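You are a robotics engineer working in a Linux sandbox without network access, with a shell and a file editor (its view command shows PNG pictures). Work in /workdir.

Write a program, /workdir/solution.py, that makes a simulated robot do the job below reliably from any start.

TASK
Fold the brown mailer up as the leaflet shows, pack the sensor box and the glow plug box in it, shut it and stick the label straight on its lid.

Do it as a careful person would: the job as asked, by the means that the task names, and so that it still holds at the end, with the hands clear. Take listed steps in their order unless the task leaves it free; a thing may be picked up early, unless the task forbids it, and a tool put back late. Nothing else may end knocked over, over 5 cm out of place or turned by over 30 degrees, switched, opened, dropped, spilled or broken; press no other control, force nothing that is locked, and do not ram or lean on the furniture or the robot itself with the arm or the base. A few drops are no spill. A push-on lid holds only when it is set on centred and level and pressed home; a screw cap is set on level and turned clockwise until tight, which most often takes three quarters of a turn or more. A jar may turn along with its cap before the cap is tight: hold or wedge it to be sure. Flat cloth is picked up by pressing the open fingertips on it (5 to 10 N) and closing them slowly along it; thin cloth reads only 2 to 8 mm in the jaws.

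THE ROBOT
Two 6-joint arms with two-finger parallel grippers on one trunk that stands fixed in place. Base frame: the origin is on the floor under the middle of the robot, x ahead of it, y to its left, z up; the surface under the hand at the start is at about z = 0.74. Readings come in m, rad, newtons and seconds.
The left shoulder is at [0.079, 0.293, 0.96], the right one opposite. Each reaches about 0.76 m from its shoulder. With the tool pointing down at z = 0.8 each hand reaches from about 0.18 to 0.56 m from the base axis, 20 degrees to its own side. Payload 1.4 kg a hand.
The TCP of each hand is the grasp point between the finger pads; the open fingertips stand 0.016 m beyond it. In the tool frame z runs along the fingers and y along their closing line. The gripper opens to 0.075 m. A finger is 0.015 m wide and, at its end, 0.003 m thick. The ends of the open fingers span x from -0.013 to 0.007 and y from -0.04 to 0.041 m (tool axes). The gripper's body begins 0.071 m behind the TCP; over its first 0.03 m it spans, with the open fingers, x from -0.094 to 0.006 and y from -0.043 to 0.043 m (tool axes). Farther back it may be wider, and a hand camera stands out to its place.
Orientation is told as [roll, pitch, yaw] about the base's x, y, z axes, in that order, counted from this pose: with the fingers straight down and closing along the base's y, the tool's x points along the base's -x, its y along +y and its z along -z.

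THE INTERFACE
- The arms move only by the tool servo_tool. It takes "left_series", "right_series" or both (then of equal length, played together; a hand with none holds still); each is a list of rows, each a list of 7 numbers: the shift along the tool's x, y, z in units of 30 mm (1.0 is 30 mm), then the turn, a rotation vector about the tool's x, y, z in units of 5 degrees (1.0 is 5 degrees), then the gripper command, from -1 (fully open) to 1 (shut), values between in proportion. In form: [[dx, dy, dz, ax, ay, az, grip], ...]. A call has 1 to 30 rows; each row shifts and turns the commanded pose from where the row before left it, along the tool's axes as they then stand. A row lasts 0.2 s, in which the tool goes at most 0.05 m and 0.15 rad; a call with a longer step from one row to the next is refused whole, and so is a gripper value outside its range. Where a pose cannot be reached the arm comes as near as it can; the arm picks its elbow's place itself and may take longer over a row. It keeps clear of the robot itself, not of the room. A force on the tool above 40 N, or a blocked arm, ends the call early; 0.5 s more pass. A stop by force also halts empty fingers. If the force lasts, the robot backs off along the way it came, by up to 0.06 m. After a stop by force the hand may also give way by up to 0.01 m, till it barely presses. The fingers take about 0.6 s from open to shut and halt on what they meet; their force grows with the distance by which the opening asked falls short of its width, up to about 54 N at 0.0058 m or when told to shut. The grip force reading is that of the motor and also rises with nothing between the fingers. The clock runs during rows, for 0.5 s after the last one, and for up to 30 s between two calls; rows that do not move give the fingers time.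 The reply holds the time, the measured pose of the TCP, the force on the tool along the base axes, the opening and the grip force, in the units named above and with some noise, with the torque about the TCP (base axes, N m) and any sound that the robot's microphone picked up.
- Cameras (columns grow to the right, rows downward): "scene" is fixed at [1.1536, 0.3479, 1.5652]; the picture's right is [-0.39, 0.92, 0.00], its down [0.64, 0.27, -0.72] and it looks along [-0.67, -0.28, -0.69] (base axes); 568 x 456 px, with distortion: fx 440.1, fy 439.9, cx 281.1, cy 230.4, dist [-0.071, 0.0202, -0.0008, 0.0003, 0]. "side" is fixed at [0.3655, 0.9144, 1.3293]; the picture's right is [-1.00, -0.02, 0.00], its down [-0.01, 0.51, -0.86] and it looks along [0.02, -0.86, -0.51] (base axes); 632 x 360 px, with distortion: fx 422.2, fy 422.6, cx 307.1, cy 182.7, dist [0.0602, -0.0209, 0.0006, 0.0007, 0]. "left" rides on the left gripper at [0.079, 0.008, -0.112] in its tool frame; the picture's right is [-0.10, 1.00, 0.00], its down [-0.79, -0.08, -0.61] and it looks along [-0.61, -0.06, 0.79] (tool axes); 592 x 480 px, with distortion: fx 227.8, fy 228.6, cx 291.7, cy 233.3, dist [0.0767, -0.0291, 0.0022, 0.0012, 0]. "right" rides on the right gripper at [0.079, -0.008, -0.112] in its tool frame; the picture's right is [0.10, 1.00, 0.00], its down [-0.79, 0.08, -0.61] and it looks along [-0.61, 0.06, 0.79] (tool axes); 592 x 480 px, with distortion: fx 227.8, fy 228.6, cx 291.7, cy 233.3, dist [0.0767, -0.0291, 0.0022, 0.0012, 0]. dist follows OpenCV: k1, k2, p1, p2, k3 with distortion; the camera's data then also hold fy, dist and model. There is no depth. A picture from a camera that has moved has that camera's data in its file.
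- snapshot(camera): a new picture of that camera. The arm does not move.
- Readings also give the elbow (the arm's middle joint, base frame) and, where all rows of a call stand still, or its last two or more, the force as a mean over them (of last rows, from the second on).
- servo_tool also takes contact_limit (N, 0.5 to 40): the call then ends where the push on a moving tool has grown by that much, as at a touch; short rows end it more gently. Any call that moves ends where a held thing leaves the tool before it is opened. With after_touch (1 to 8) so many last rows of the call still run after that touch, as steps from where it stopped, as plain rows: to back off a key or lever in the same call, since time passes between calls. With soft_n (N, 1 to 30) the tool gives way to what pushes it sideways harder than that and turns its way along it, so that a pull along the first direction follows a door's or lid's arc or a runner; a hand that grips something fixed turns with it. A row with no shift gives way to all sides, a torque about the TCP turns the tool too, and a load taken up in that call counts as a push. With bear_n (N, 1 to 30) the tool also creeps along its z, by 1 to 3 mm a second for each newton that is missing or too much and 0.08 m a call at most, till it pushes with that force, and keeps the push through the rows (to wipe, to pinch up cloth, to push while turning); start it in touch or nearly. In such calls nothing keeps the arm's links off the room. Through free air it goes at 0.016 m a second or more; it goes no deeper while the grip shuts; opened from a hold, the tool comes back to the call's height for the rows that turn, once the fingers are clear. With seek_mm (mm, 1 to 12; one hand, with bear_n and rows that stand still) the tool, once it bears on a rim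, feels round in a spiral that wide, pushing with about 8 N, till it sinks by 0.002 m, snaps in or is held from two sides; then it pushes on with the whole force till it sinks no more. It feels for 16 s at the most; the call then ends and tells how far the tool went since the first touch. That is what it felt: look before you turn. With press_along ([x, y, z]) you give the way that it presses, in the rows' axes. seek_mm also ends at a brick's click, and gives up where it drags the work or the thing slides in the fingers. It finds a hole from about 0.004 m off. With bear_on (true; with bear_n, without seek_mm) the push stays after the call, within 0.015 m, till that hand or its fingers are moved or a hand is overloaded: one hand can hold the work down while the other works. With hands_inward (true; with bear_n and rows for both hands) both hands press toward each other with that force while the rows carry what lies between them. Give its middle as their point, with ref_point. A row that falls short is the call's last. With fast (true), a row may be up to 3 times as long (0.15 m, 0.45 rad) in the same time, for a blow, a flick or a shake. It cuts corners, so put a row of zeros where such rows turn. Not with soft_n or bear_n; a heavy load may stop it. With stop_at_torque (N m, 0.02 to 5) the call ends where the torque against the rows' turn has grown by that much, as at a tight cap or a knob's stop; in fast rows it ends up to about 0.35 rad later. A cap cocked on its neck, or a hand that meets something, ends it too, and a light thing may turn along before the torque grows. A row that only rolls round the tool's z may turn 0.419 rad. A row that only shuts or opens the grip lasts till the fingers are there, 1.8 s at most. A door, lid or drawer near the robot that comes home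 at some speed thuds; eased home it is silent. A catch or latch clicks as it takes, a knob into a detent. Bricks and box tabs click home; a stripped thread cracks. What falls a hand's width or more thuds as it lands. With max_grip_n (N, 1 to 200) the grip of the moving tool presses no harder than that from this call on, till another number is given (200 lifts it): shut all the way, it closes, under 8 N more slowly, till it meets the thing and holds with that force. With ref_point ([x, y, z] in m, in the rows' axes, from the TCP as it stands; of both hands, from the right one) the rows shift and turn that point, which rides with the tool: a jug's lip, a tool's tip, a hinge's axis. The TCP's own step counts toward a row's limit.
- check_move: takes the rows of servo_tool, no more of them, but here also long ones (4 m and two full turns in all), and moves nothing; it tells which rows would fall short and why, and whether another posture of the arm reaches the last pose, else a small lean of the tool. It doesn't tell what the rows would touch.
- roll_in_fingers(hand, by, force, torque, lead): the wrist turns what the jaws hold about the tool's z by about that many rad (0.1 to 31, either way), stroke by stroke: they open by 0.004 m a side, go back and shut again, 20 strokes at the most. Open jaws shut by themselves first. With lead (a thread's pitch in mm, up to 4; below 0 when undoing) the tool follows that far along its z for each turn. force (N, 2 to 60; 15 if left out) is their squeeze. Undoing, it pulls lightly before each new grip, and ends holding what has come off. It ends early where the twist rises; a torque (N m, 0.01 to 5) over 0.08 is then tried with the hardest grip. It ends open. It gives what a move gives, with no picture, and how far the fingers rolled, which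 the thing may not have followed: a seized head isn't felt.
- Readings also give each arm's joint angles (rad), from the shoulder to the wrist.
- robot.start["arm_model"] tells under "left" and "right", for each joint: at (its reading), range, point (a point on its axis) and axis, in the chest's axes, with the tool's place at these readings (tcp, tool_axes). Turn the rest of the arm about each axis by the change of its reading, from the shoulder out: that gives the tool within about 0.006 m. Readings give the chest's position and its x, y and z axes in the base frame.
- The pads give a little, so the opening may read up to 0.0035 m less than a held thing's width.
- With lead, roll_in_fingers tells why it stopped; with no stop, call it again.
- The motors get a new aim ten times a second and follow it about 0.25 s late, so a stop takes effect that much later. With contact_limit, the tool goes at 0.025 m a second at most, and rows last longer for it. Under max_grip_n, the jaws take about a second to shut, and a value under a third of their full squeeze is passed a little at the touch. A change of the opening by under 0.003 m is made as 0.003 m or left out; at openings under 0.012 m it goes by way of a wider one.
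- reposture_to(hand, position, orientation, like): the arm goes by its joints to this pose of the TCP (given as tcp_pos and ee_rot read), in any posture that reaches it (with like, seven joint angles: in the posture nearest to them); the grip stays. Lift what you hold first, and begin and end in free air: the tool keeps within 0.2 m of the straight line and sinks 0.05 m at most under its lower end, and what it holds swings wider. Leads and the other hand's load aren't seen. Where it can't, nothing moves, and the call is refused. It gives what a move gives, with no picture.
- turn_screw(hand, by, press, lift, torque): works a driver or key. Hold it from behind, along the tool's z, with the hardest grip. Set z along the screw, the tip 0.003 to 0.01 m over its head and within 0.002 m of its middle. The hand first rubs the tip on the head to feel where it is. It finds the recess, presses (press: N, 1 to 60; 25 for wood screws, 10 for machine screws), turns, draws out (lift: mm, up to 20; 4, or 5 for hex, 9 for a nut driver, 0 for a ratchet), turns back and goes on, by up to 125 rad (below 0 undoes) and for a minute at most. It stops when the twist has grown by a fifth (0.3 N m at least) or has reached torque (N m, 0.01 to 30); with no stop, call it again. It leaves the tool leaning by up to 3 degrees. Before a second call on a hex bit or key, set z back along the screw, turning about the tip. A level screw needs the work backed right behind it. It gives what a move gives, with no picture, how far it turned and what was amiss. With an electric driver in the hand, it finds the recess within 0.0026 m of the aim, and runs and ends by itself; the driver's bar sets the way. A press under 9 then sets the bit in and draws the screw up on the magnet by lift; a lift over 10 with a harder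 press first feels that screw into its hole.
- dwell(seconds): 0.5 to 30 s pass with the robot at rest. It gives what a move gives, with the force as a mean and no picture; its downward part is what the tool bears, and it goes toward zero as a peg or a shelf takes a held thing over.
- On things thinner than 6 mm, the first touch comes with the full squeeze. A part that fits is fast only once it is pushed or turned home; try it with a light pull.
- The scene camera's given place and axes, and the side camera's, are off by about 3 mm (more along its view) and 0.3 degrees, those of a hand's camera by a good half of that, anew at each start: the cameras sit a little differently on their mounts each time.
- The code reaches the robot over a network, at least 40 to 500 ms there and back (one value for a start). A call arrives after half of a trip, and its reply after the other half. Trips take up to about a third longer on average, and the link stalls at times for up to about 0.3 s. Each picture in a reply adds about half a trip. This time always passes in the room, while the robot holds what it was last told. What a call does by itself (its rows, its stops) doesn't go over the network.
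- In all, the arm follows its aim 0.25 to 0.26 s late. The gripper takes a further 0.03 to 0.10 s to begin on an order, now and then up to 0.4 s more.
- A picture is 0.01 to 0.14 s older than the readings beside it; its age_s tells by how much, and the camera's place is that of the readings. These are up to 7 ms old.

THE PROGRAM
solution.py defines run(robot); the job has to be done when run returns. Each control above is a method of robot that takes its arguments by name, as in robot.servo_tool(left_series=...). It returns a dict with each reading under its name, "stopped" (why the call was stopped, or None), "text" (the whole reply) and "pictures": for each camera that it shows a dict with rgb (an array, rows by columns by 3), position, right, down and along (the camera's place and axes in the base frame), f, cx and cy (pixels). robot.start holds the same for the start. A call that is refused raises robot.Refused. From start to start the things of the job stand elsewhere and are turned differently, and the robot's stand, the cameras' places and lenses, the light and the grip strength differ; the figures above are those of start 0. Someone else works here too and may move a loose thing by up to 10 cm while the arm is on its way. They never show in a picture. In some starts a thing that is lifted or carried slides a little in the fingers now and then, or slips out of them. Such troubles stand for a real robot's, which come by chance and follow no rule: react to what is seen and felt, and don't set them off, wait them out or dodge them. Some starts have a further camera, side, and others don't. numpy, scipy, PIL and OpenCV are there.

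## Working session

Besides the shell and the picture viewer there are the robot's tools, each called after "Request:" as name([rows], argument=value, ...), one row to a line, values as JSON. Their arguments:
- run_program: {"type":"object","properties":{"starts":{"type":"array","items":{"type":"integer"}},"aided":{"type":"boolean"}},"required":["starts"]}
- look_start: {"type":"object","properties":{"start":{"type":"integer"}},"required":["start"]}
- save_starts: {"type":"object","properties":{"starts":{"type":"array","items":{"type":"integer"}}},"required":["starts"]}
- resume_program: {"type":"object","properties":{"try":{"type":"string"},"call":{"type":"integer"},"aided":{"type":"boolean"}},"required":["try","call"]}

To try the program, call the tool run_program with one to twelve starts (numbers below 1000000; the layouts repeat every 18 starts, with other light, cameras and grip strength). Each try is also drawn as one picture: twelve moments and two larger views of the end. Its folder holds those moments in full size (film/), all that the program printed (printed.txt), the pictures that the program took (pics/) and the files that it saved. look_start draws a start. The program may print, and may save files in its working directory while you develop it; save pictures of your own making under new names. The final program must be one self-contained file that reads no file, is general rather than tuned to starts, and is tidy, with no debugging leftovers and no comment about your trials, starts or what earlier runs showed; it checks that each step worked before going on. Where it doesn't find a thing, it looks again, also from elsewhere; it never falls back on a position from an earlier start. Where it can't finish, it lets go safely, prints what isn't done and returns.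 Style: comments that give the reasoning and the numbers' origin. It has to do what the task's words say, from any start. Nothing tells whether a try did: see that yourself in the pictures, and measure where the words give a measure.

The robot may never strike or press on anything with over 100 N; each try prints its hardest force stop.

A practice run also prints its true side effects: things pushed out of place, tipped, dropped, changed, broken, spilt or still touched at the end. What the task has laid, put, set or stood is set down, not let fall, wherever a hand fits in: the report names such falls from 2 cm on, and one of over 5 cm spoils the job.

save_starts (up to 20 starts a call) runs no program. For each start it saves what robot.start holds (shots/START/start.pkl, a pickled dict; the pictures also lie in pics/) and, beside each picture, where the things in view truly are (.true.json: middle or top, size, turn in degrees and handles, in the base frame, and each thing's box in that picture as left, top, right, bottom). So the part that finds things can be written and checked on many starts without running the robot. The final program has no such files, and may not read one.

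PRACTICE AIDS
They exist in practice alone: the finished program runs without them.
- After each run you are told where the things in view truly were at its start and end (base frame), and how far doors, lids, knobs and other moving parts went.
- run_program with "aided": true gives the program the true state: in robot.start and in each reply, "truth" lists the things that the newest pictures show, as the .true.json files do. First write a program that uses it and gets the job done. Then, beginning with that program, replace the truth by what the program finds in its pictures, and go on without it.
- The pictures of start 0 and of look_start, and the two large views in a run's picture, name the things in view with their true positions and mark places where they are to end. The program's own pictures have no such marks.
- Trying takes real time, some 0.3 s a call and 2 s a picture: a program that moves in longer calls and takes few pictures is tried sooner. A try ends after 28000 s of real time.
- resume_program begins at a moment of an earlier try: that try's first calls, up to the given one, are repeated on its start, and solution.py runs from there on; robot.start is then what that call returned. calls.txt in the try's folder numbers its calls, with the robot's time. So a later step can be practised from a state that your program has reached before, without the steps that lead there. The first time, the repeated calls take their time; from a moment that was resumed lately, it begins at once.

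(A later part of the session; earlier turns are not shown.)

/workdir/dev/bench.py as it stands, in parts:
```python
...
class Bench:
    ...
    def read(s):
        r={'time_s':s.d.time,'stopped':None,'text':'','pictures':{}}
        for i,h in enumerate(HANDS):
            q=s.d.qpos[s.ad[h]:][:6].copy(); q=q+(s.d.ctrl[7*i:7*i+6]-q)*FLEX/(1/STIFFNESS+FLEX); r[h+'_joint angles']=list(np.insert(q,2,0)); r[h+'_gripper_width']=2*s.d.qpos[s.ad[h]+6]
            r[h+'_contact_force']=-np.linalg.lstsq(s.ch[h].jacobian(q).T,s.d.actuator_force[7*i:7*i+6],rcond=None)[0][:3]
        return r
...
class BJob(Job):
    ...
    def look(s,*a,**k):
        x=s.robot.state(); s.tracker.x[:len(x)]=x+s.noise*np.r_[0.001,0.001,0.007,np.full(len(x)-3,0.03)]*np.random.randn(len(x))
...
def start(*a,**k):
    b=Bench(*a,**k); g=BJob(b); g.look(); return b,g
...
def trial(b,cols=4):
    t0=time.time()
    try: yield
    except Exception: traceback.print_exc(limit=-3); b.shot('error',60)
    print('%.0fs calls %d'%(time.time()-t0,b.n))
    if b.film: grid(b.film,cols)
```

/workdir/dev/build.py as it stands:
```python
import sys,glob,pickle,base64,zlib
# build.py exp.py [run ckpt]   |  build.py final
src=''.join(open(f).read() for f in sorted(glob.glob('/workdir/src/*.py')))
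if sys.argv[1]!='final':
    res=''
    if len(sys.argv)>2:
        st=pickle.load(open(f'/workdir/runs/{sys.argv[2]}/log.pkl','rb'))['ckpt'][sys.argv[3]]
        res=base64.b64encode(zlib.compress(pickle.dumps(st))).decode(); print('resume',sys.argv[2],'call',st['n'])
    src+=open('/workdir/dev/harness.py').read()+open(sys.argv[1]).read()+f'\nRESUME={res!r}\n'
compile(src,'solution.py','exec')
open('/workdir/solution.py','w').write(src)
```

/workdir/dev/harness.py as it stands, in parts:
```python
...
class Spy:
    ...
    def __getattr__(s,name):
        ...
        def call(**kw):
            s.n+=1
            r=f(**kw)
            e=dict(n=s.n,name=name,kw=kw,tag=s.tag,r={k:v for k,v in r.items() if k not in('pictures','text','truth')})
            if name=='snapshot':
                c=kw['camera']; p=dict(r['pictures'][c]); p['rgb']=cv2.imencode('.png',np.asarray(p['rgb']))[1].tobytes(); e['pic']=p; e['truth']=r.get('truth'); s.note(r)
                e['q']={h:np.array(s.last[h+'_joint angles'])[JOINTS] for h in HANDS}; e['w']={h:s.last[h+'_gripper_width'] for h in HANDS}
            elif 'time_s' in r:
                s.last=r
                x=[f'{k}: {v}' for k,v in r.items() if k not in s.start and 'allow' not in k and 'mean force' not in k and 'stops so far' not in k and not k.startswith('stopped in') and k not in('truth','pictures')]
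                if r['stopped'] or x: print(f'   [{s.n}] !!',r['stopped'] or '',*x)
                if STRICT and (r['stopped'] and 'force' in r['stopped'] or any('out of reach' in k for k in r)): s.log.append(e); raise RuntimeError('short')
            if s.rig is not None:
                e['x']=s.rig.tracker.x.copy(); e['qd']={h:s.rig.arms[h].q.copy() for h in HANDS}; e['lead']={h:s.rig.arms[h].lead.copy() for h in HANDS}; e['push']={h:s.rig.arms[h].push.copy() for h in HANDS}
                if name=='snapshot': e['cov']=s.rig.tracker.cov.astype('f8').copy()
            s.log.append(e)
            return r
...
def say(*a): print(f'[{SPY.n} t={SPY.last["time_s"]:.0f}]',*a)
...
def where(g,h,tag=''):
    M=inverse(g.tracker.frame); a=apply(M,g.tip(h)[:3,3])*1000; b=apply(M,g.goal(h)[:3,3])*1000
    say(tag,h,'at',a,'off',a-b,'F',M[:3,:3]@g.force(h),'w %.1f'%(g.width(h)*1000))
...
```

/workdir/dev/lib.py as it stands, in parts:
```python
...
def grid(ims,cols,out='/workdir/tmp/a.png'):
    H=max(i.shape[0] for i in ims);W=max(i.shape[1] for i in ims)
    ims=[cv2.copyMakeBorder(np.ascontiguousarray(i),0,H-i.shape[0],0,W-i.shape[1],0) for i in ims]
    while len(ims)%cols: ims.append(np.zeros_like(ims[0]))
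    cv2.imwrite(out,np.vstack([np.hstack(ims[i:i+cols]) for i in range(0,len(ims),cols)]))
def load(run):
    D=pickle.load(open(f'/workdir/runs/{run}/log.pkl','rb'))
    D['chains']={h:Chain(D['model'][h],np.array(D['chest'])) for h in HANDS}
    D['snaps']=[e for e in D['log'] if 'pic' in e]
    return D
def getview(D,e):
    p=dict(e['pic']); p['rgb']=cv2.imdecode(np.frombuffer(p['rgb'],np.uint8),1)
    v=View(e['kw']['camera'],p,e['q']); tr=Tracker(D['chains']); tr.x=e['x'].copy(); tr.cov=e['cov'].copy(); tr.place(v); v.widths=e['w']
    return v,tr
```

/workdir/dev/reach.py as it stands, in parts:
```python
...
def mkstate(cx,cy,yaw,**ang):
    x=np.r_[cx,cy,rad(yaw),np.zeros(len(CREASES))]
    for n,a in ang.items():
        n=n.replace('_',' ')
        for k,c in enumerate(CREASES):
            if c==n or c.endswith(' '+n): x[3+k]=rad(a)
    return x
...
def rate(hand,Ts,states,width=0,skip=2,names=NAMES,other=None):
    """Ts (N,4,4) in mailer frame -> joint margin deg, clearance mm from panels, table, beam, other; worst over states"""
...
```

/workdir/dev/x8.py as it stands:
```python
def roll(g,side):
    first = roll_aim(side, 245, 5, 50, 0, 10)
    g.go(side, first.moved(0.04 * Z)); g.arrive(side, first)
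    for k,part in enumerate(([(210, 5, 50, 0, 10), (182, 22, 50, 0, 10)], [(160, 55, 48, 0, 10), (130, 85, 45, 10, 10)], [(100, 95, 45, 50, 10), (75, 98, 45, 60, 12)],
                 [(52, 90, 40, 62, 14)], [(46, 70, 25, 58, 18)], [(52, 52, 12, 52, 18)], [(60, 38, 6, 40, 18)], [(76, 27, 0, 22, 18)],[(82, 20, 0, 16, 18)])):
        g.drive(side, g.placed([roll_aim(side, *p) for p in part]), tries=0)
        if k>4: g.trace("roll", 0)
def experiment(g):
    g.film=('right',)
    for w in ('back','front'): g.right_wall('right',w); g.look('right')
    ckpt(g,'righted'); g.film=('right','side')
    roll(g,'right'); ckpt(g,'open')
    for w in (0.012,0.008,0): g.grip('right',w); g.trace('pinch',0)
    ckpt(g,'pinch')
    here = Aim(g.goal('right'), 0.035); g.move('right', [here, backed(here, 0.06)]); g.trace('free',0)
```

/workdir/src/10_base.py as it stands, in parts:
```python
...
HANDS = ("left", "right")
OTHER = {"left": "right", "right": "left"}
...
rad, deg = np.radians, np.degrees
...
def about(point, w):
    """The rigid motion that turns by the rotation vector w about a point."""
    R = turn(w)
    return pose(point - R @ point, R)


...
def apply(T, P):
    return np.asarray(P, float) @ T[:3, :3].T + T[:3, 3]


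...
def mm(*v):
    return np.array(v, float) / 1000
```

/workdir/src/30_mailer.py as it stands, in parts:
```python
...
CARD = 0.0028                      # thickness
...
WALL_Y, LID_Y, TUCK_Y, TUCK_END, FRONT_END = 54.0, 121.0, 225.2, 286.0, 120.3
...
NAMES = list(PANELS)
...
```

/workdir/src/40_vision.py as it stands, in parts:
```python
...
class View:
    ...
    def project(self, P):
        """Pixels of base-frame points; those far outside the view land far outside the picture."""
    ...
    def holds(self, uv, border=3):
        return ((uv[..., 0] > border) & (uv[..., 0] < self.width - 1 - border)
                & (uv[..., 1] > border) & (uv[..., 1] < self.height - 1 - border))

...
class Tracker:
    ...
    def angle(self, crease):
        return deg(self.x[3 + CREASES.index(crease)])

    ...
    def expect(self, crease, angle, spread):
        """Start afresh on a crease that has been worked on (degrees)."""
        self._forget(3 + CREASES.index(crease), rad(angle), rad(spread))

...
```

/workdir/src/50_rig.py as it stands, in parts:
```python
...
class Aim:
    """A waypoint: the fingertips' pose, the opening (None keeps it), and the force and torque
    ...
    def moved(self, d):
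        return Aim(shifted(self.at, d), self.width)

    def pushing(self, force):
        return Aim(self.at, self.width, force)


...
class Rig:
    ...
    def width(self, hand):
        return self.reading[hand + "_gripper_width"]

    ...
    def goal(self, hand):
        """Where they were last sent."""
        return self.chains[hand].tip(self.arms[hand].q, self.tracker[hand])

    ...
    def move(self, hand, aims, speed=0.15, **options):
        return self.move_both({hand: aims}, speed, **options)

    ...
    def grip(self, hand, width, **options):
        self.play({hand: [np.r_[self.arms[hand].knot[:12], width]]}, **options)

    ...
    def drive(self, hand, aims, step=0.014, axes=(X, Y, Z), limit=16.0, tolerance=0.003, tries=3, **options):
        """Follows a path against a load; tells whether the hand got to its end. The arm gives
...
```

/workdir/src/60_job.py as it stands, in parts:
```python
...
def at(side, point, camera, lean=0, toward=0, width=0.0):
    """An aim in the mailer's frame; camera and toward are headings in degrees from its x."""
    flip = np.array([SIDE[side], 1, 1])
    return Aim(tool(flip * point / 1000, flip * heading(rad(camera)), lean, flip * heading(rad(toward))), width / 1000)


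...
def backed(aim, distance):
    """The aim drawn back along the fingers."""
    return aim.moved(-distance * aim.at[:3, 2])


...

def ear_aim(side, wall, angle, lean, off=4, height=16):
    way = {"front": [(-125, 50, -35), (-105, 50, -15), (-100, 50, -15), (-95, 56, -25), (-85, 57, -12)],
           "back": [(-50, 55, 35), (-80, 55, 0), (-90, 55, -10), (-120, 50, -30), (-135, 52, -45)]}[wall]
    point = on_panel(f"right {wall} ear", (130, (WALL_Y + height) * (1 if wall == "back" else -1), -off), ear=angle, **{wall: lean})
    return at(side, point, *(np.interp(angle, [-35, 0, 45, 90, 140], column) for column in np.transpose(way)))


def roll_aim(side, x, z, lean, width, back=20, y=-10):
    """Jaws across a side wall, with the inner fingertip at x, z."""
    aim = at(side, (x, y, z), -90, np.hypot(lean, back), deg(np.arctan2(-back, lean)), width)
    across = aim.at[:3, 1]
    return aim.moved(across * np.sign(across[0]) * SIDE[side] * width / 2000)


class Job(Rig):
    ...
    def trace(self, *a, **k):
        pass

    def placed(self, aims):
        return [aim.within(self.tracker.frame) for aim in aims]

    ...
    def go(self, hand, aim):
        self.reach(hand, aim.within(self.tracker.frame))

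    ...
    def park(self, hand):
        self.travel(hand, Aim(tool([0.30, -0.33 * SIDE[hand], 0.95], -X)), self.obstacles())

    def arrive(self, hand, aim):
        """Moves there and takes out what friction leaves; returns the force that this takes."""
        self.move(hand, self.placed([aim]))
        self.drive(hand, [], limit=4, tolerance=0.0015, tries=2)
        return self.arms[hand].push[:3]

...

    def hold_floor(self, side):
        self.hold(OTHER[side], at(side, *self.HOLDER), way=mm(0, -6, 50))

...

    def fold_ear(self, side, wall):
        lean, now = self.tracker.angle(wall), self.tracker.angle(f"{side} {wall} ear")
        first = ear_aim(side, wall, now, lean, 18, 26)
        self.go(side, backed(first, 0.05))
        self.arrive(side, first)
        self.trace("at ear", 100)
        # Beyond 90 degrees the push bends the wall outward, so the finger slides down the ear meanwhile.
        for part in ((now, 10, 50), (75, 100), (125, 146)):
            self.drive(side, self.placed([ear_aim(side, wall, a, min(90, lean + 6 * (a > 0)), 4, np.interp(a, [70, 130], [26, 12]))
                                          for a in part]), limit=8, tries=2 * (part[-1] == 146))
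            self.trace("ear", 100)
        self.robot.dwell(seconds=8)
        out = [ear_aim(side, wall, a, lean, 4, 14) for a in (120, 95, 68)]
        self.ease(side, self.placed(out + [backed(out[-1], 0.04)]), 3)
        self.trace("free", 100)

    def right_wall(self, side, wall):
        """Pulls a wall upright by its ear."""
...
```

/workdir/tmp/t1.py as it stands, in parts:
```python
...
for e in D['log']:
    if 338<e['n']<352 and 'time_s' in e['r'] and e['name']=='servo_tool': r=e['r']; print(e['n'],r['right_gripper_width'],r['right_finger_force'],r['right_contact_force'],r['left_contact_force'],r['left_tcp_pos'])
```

Request:
resume_program(try="034_start1", call=247, aided=true)

```text
start 1: the program ran to its end; ended at 437 s after 71 calls; force stops 0; side effects: po mailer is still touched; po mailer right inner is still touched; picture: runs/035_start1/film.png
truly, at the start (base frame, m): brown mailer middle [0.471, 0.086, 0.741], turned -44.0 degrees; sensor box middle [0.391, 0.435, 0.75], turned 142.0 degrees; brown mailer inside top [0.473, 0.089, 0.743], turned -44.0 degrees; glow plug box middle [0.525, 0.424, 0.749], turned 44.0 degrees; label middle [0.477, -0.326, 0.815], turned -94.0 degrees; brown mailer front wall middle [0.41, 0.024, 0.741], turned to 0.0 degrees (shut 90.0, open 0.0); brown mailer left front ear middle [0.329, 0.103, 0.741], turned to -0.0 degrees (shut 90.0, open 0.0); brown mailer left inner wall middle [0.326, 0.225, 0.741], turned to 0.0 degrees (shut 90.0, open 0.0); brown mailer left wall top middle [0.353, 0.2, 0.741], turned to 0.0 degrees (shut 90.0, open 0.0); brown mailer left outer wall middle [0.379, 0.174, 0.741], turned to -0.0 degrees (shut 90.0, open 0.0); brown mailer left back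 ear middle [0.448, 0.227, 0.741], turned to 0.0 degrees (shut 90.0, open 0.0); brown mailer right front ear middle [0.493, -0.055, 0.741], turned to -0.0 degrees (shut 90.0, open 0.0); brown mailer left lid wing middle [0.514, 0.285, 0.741], turned to 0.0 degrees (shut 90.0, open 0.0); brown mailer back wall middle [0.531, 0.149, 0.741], turned to -0.0 degrees (shut 90.0, open 0.0); brown mailer right outer wall middle [0.562, -0.002, 0.741], turned to -0.0 degrees (shut 90.0, open 0.0); brown mailer right wall top middle [0.589, -0.027, 0.741], turned to 0.0 degrees (shut 90.0, open 0.0)
truly, at the end (base frame, m): brown mailer middle [0.402, 0.096, 0.741], turned -91.0 degrees; sensor box middle [0.391, 0.435, 0.75], turned 142.0 degrees; brown mailer inside top [0.406, 0.096, 0.743], turned -91.0 degrees; glow plug box middle [0.537, 0.412, 0.749], turned 46.0 degrees; label middle [0.477, -0.326, 0.815], turned -94.0 degrees; brown mailer right inner wall middle [0.401, 0.009, 0.81], turned to 64.0 degrees (shut 90.0, open 0.0); brown mailer right wall top middle [0.401, -0.025, 0.805], turned to 48.0 degrees (shut 90.0, open 0.0); brown mailer right front ear middle [0.369, 0.004, 0.775], turned to 86.2 degrees (shut 90.0, open 0.0); brown mailer front wall middle [0.346, 0.096, 0.775], turned to 86.2 degrees (shut 90.0, open 0.0); brown mailer right outer wall middle [0.401, -0.012, 0.772], turned to 64.7 degrees (shut 90.0, open 0.0); brown mailer back wall middle [0.461, 0.095, 0.775], turned to 82.9 degrees (shut 90.0, open 0.0); brown mailer left outer wall middle [0.404, 0.223, 0.742], turned to 0.0 degrees (shut 90.0, open 0.0); brown mailer left front ear middle [0.343, 0.21, 0.773], turned to -11.1 degrees (shut 90.0, open 0.0); brown mailer left back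 ear middle [0.467, 0.208, 0.773], turned to -12.8 degrees (shut 90.0, open 0.0); brown mailer right lid wing middle [0.484, -0.012, 0.856], turned to -1.3 degrees (shut 90.0, open 0.0); brown mailer lid middle [0.485, 0.095, 0.856], turned to -15.3 degrees (shut 90.0, open 0.0)
truly, parts that move: brown mailer front wall turns from 90 (shut) to 0 (open) degrees: 0 at the start, 0 to 145.4 on the way, 86.2 at the end; brown mailer left front ear turns from 90 (shut) to 0 (open) degrees: -0 at the start, -24.7 to -0 on the way, -11.1 at the end; brown mailer left inner wall turns from 90 (shut) to 0 (open) degrees: 0 at the start, -0.2 to 42.8 on the way, 17.5 at the end; brown mailer left wall top turns from 90 (shut) to 0 (open) degrees: 0 at the start, -0.4 to 0.3 on the way, -0.3 at the end; brown mailer left outer wall turns from 90 (shut) to 0 (open) degrees: -0 at the start, -0.1 to 0.7 on the way, 0 at the end; brown mailer left back ear turns from 90 (shut) to 0 (open) degrees: 0 at the start, -27.2 to 0 on the way, -12.8 at the end; brown mailer right front ear turns from 90 (shut) to 0 (open) degrees: -0 at the start, -24.7 to 145.3 on the way, 86.2 at the end; brown mailer left lid wing turns from 90 (shut) to 0 (open) degrees: 0 at the start, 0 to 0.1 on the way, 0.1 at the end
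[257 t=388] righted  r off[-1.4 2.6 3.8] F[0.4 0.3 -2.1] w2 | (402,95,-91) front=81 back=93 lid=-14 tuck=20 LFE=-11 LBE=-13 LI=18 RFE=86 RBE=90 RW=-1 RI=16
   [258] !!  the left forearm leant on something, up to 4 N: 
[259 t=389] look 0.33 back=90 lid=-20 RBE=82 err [0.4 0.5] 0.2
   [260] !!  the left forearm leant on something, up to 4 N: 
   [261] !!  the left forearm leant on something, up to 5 N: 
   [265] !!  the left forearm leant on something, up to 4 N: 
   [266] !!  the left forearm leant on something, up to 4 N: 
[267 t=396] righted  r off[0.7 -2.  2.1] F[0.6 -1.1 0.9] w2 | front=93 back=90 RFE=90
[269 t=398] look 0.36 front=87 lid=-18 RFE=86 err [-0.   0.9] 0.6
== ckpt righted call 269 t=398
[296 t=425] roll  r off[-1.7 0.1 1.7] F[0.9 -0.4 -0.9] w51 | back=82 RFE=89 RBE=89 RO=87 RT=68 RI=51
[299 t=427] roll  r off[-1.3 1.8 0.8] F[1. -0.2 -1.4] w40 | RO=89 RT=85 RI=56
[302 t=428] roll  r off[-1.8 1.9 2.8] F[1.1 -0.4 -1.4] w23 | RT=86 RI=78
[305 t=430] roll  r off[-2.7 3.1 8.1] F[1.1 -0.4 -2.1] w17 | RFE=91 RBE=90 RO=90 RT=78 RI=90
== ckpt open call 305 t=430
   [306] !! stopped in row 1 (right hand): the held thing left the tool; the commanded pose is now the measured one
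[309 t=433] pinch  | front=86 RFE=90 RBE=90 RT=70 RI=108
[312 t=434] pinch  | RI=111
[315 t=435] pinch  | 
== ckpt pinch call 315 t=435
[318 t=437] free  | RFE=86 RBE=84 RO=65 RT=48 RI=64
== ckpt end call 318 t=437
```

```bash
cd /workdir && python3 - <<'EOF'
import sys; sys.path.insert(0,'dev')
from lib import *
D=load('035_start1'); ims=[]
for e in D['log']:
    if e['n']>=303 and 'time_s' in e['r'] and e['name']!='snapshot': print(e['n'],e['r']['right_gripper_width'],e['r']['right_finger_force'],np.round(e['r']['right_contact_force'],1),[k for k in e['r'] if 'ound' in k])
for e in D['snaps']:
    if e['kw']['camera']=='right' and e['n'] in (259,301,304,308,314,317):
        v,tr=getview(D,e); im=v.rgb[::-1,::-1,::-1][20:300,130:470]; im=cv2.resize(im,None,fx=1.6,fy=1.6,interpolation=cv2.INTER_CUBIC); im=(255*(im/255.)**0.7).astype(np.uint8); cv2.putText(im,str(e['n']),(3,14),0,0.5,(0,0,255),2); ims.append(im)
grid(ims,3)
EOF
```

```text
303 0.0174 17.5 [-1.4 -1.3 11.6] []
306 0.0122 0.1 [ 0.3 -0.7  0. ] []
307 0.0122 0.0 [-0.3  0.9  0.7] []
310 0.0086 35.9 [ 0.9 -0.1  1.1] []
313 0.0086 36.1 [ 0.7  0.9 -0.1] []
316 0.0346 0.1 [ 1.8  2.4 -1.7] []
```

View /workdir/tmp/a.png

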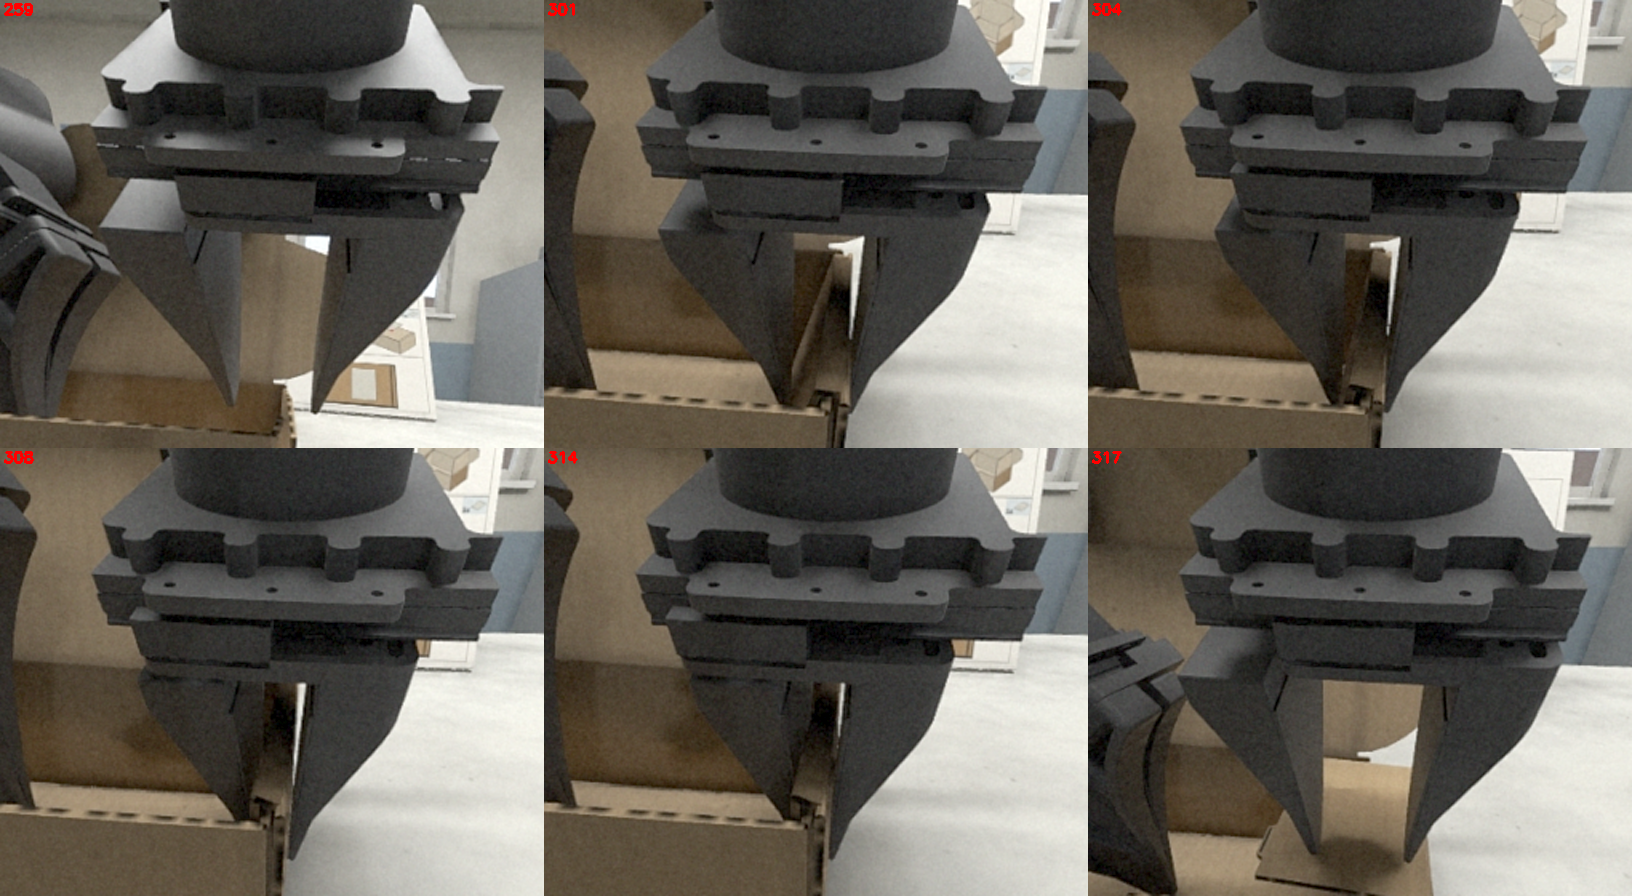

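```bash
cd /workdir && python3 - <<'EOF'
import sys; sys.path.insert(0,'dev')
from lib import *
ims=[]
for run in ('024_start1','034_start1'):
  D=load(run); c=[]
  for e in D['snaps']:
    if e['kw']['camera'] not in HANDS: continue
    v,tr=getview(D,e)
    for s in (1,-1):
        xs=np.arange(60,245,0.33); ys=np.arange(62,-62,-0.33); G=np.stack(np.meshgrid(xs*s,ys),-1)/1000; P=apply(tr.frame,np.dstack([G,np.full(G.shape[:2],CARD)])); uv=v.project(P)
        p=apply(tr.frame,mm(s*88,0,3)); d=np.linalg.norm(p-v.eye); u=v.project(p)
        if v.holds(u,30) and u[1]>250: c.append((d,e['n'],s,cv2.remap(v.rgb[:,:,::-1],uv[...,0].astype('f4'),uv[...,1].astype('f4'),cv2.INTER_CUBIC)))
  c.sort(key=lambda a:a[0])
  for d,n,s,im in c[:3]:
    im=(255*(im/255.)**0.7).astype(np.uint8); cv2.putText(im,f'{run[:3]} {n} {s} {d:.2f}',(3,14),0,0.5,(0,0,255),1)
    for x in (80,86.5,93.4): cv2.line(im,(int((x-60)/0.33),360),(int((x-60)/0.33),375),(255,0,0),1)
    ims.append(im)
grid(ims,3)
EOF
```

```text
(no output)
```

View /workdir/tmp/a.png

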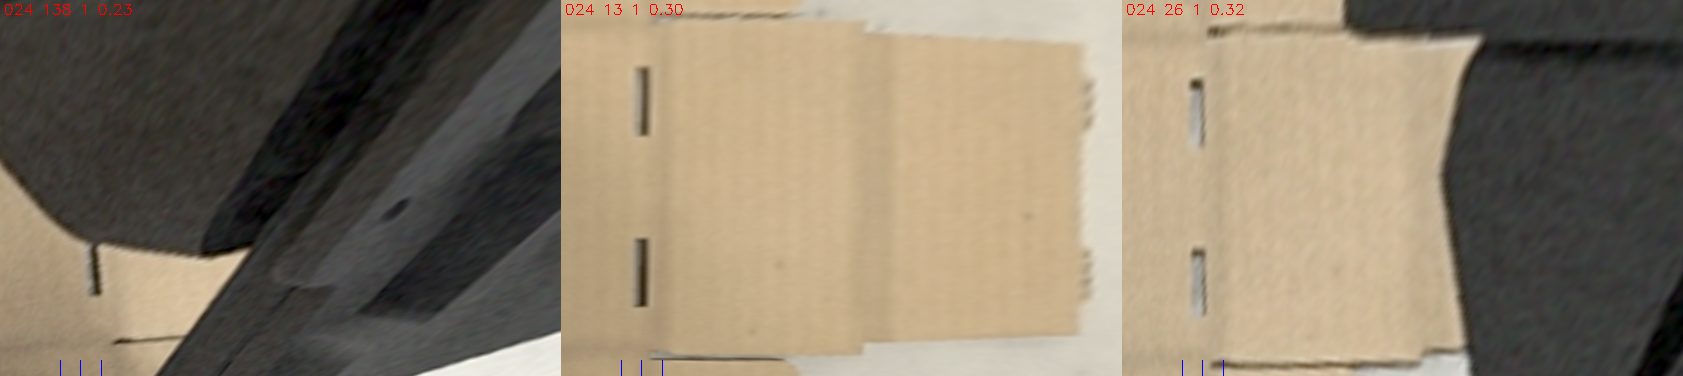

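```bash
cd /workdir && cat > tmp/s2.py <<'EOF'
import sys; sys.path.insert(0,'/workdir/dev')
from reach import *
side='right'
work=[roll_aim(side,*p) for p in ((52,90,40,62,14),(46,70,25,58,18),(52,52,12,52,18),(60,38,6,40,18),(82,20,0,16,18))]+[ear_aim(side,w,146,90,4,12) for w in ('front','back')]
G=[((x,y,2.8),c,l,t) for x in (-50,-30,-10) for y in (-20,-5,10,25) for l in range(10,55,7) for t in range(-180,-60,15) for c in range(-210,-50,15)]
Ts=np.array([at(side,g[0],*g[1:]).at for g in G])
sts=[mkstate(0.405,cy,-90,front=90,back=90,lid=-12,tuck=20,inner=18,ear=e) for cy in (0.0,0.11) for e in (88,)]
R=rate('left',Ts,sts,names=NAMES[1:]); ok=(R[:,0]>12)&(R[:,1]>5); idx=np.where(ok)[0]
for w in work: R[idx]=np.minimum(R[idx],rate('left',Ts[idx],sts,names=['front'],other=w))
sc=np.where(ok,(R/np.array([15,10,5,20,20])).min(1),-9)
for i in np.argsort(-sc)[:12]: print('%.2f'%sc[i],G[i],R[i].round())
print(rate('left',at(side,*Job.HOLDER).at[None],sts,names=NAMES[1:],other=work[2]))
for p in ((130,85,45,10,10),(100,95,45,50,10),(75,98,45,60,12),(52,90,40,62,14),(46,70,25,58,18),(52,52,12,52,18),(60,38,6,40,18),(76,27,0,22,18),(82,20,0,16,18)):
    for back,y in ((p[4],-10),(25,-5),(30,0)):
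        a=roll_aim(side,*p[:4],back,y); print(p,back,y,rate('right',a.at[None],sts,width=a.width,names=['lid','right wing','tuck','back']).round()[0,:2],rate('right',a.at[None],sts,width=a.width,names=['front']).round()[0,1],end='  ')
    print()
EOF
python3 tmp/s2.py
```

```text
0.38 ((-10, 25, 2.8), -165, 38, -150) [ 48.   5.  17. 182.   8.]
0.02 ((-30, 25, 2.8), -180, 24, -135) [ 53.   7.  21. 188.   0.]
-0.18 ((-50, 25, 2.8), -180, 17, -120) [ 54.   6.  23. 196.  -4.]
-0.67 ((-50, 10, 2.8), -180, 10, -120) [ 55.   6.  23. 191. -13.]
-0.75 ((-50, 25, 2.8), -180, 17, -105) [ 56.   8.  22. 190. -15.]
-0.87 ((-10, 25, 2.8), -180, 24, -135) [ 55.   7.  21. 188. -17.]
-1.02 ((-30, 10, 2.8), -195, 10, -150) [ 41.   6.  23. 177. -20.]
-1.15 ((-30, 25, 2.8), -180, 17, -120) [ 57.   6.  23. 196. -23.]
-1.22 ((-10, 10, 2.8), -180, 17, -150) [ 57.   5.  23. 191. -24.]
-1.28 ((-50, 25, 2.8), -180, 17, -90) [ 57.   7.  22. 188. -26.]
-1.48 ((-50, 25, 2.8), -180, 17, -75) [ 55.   6.  22. 189. -30.]
-1.54 ((-30, 10, 2.8), -180, 10, -120) [ 54.   6.  23. 191. -31.]
[[ 46.36  -5.43  16.75 188.94  30.54]]
(130, 85, 45, 10, 10) 10 -10 [45. 27.] 72.0  (130, 85, 45, 10, 10) 25 -5 [40. 43.] 70.0  (130, 85, 45, 10, 10) 30 0 [36. 47.] 70.0  
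(100, 95, 45, 50, 10) 10 -10 [46. 11.] 60.0  (100, 95, 45, 50, 10) 25 -5 [41. 27.] 57.0  (100, 95, 45, 50, 10) 30 0 [37. 32.] 57.0  
(75, 98, 45, 60, 12) 12 -10 [48. -3.] 54.0  (75, 98, 45, 60, 12) 25 -5 [42. 15.] 51.0  (75, 98, 45, 60, 12) 30 0 [38. 20.] 52.0  
(52, 90, 40, 62, 14) 14 -10 [54. -7.] 40.0  (52, 90, 40, 62, 14) 25 -5 [44.  4.] 42.0  (52, 90, 40, 62, 14) 30 0 [40.  6.] 46.0  
(46, 70, 25, 58, 18) 18 -10 [55.  1.] 32.0  (46, 70, 25, 58, 18) 25 -5 [49.  8.] 34.0  (46, 70, 25, 58, 18) 30 0 [45. 11.] 35.0  
(52, 52, 12, 52, 18) 18 -10 [61.  3.] 25.0  (52, 52, 12, 52, 18) 25 -5 [55. 10.] 25.0  (52, 52, 12, 52, 18) 30 0 [51. 14.] 27.0  
(60, 38, 6, 40, 18) 18 -10 [57.  2.] 21.0  (60, 38, 6, 40, 18) 25 -5 [58.  9.] 19.0  (60, 38, 6, 40, 18) 30 0 [54. 14.] 18.0  
(76, 27, 0, 22, 18) 18 -10 [51.  1.] 16.0  (76, 27, 0, 22, 18) 25 -5 [60.  9.] 14.0  (76, 27, 0, 22, 18) 30 0 [56. 13.] 14.0  
(82, 20, 0, 16, 18) 18 -10 [53. -0.] 14.0  (82, 20, 0, 16, 18) 25 -5 [60.  7.] 12.0  (82, 20, 0, 16, 18) 30 0 [56. 12.] 12.0  
```

```bash
cd /workdir && python3 - <<'EOF'
p='src/60_job.py'; s=open(p).read()
old=s[s.index("    def hold_floor(self, side):"):s.index("    def fold_ear")]
new='''    def hold_front(self, side):
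        """The other hand takes the front wall, holds it upright and presses the mailer down with it."""
        hand = OTHER[side]
        grasp = front_grasp(side, self.tracker.angle("front"), width=30)
        self.go(hand, backed(grasp, 0.05))
        self.arrive(hand, backed(grasp, 0.028))
        self.arrive(hand, grasp)
        self.grip(hand, 0)
        upright, = self.placed([front_grasp(side, 90)])
        self.move(hand, [upright, upright.pushing(-20 * Z)], 0.06)
        self.tracker.expect("front", 90, 3)

    def free_front(self, hand):
        here = Aim(self.goal(hand))
        self.move(hand, [here], 0.1)
        self.grip(hand, 0.03)
        self.move(hand, [backed(here, 0.05)])

    BACK_HOLDER = ((0, -32, 2.8), -15, 49, -110)

'''
s=s.replace(old,new)
s=s.replace('''def ear_aim(''','''def front_grasp(side, wall, x=-35, lean=30, width=None):
    """Jaws across the front wall, 22 mm below its rim, the wrist leaning away from the given side."""
    aim = at(side, (x, -WALL_Y, 46), 180, lean, 180)
    return Aim(about(mm(0, -WALL_Y, 1.4), X * rad(90 - wall)) @ aim.at, width and width / 1000)


def ear_aim(''')
open(p,'w').write(s)
s='''def roll(g,side):
    first = roll_aim(side, 245, 5, 50, 0, 10, -15)
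    g.go(side, first.moved(0.04 * Z)); g.arrive(side, first)
    for k,part in enumerate(([(210, 5, 50, 0, 10,-20), (182, 22, 50, 0, 12,-20)], [(160, 55, 46, 0, 18,-15), (130, 85, 42, 10, 25,-10)], [(100, 95, 40, 50, 30,-5), (75, 98, 38, 60, 34,0)],
                 [(52, 90, 34, 62, 36,0)], [(46, 70, 22, 58, 34,0)], [(52, 52, 12, 52, 33,3)], [(60, 38, 6, 40, 32,5)], [(72, 25, 0, 28, 32,8)])):
        g.drive(side, g.placed([roll_aim(side, *p) for p in part]), tries=0)
        if k>4: g.trace("roll", 0)
def experiment(g):
    g.film=('right',); g.show=('righted',); g.park('right')
    g.hold_front('right'); g.look('left')
    for w in ('front','back'): g.fold_ear('right',w); g.look('right')
    ckpt(g,'ears'); g.right_wall('right','back'); g.look('right'); g.show=None
    ckpt(g,'righted'); g.film=('right','side')
    roll(g,'right'); ckpt(g,'open')
    g.move('right',g.placed([roll_aim('right',77,22,0,22,32,8)]))
    for w in (0.017,0.013,0.010,0): g.grip('right',w,max_grip_n=200 if w==0 else 14); say('w',g.width('right')*1000,g.reading.get('right_finger_force')); g.trace('pinch',0)
    ckpt(g,'pinch')
    here = Aim(g.goal('right'), 0.035); g.move('right', [here, backed(here, 0.06)]); g.trace('free',0)
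'''
open('/workdir/dev/x8.py','w').write(s)
EOF
cat > tmp/b2.py <<'EOF'
import sys; sys.path.insert(0,'/workdir/dev')
from bench import *
ckpt=lambda *a:None; say=print
exec(open('/workdir/dev/x8.py').read())
b,g=start((0.402,0.098,-91),{'front':87,'back':86,'lid':-10,'tuck':18,'inner':16,'ear':-12})
with trial(b): experiment(g)
EOF
python3 tmp/b2.py | cut -c1-260; python3 dev/build.py dev/x8.py 034_start1 inner
```

```text
11s calls 43
resume 034_start1 call 201Traceback (most recent call last):
  File "/workdir/src/60_job.py", line 89, in go
    self.reach(hand, aim.within(self.tracker.frame))
    ~~~~~~~~~~^^^^^^^^^^^^^^^^^^^^^^^^^^^^^^^^^^^^^^
  File "/workdir/src/60_job.py", line 94, in reach
    self.travel(hand, aim, self.obstacles())
    ~~~~~~~~~~~^^^^^^^^^^^^^^^^^^^^^^^^^^^^^
  File "/workdir/src/50_rig.py", line 250, in travel
    raise Blocked(f"the {hand} hand finds no free way")
lib.Blocked: the right hand finds no free way
```

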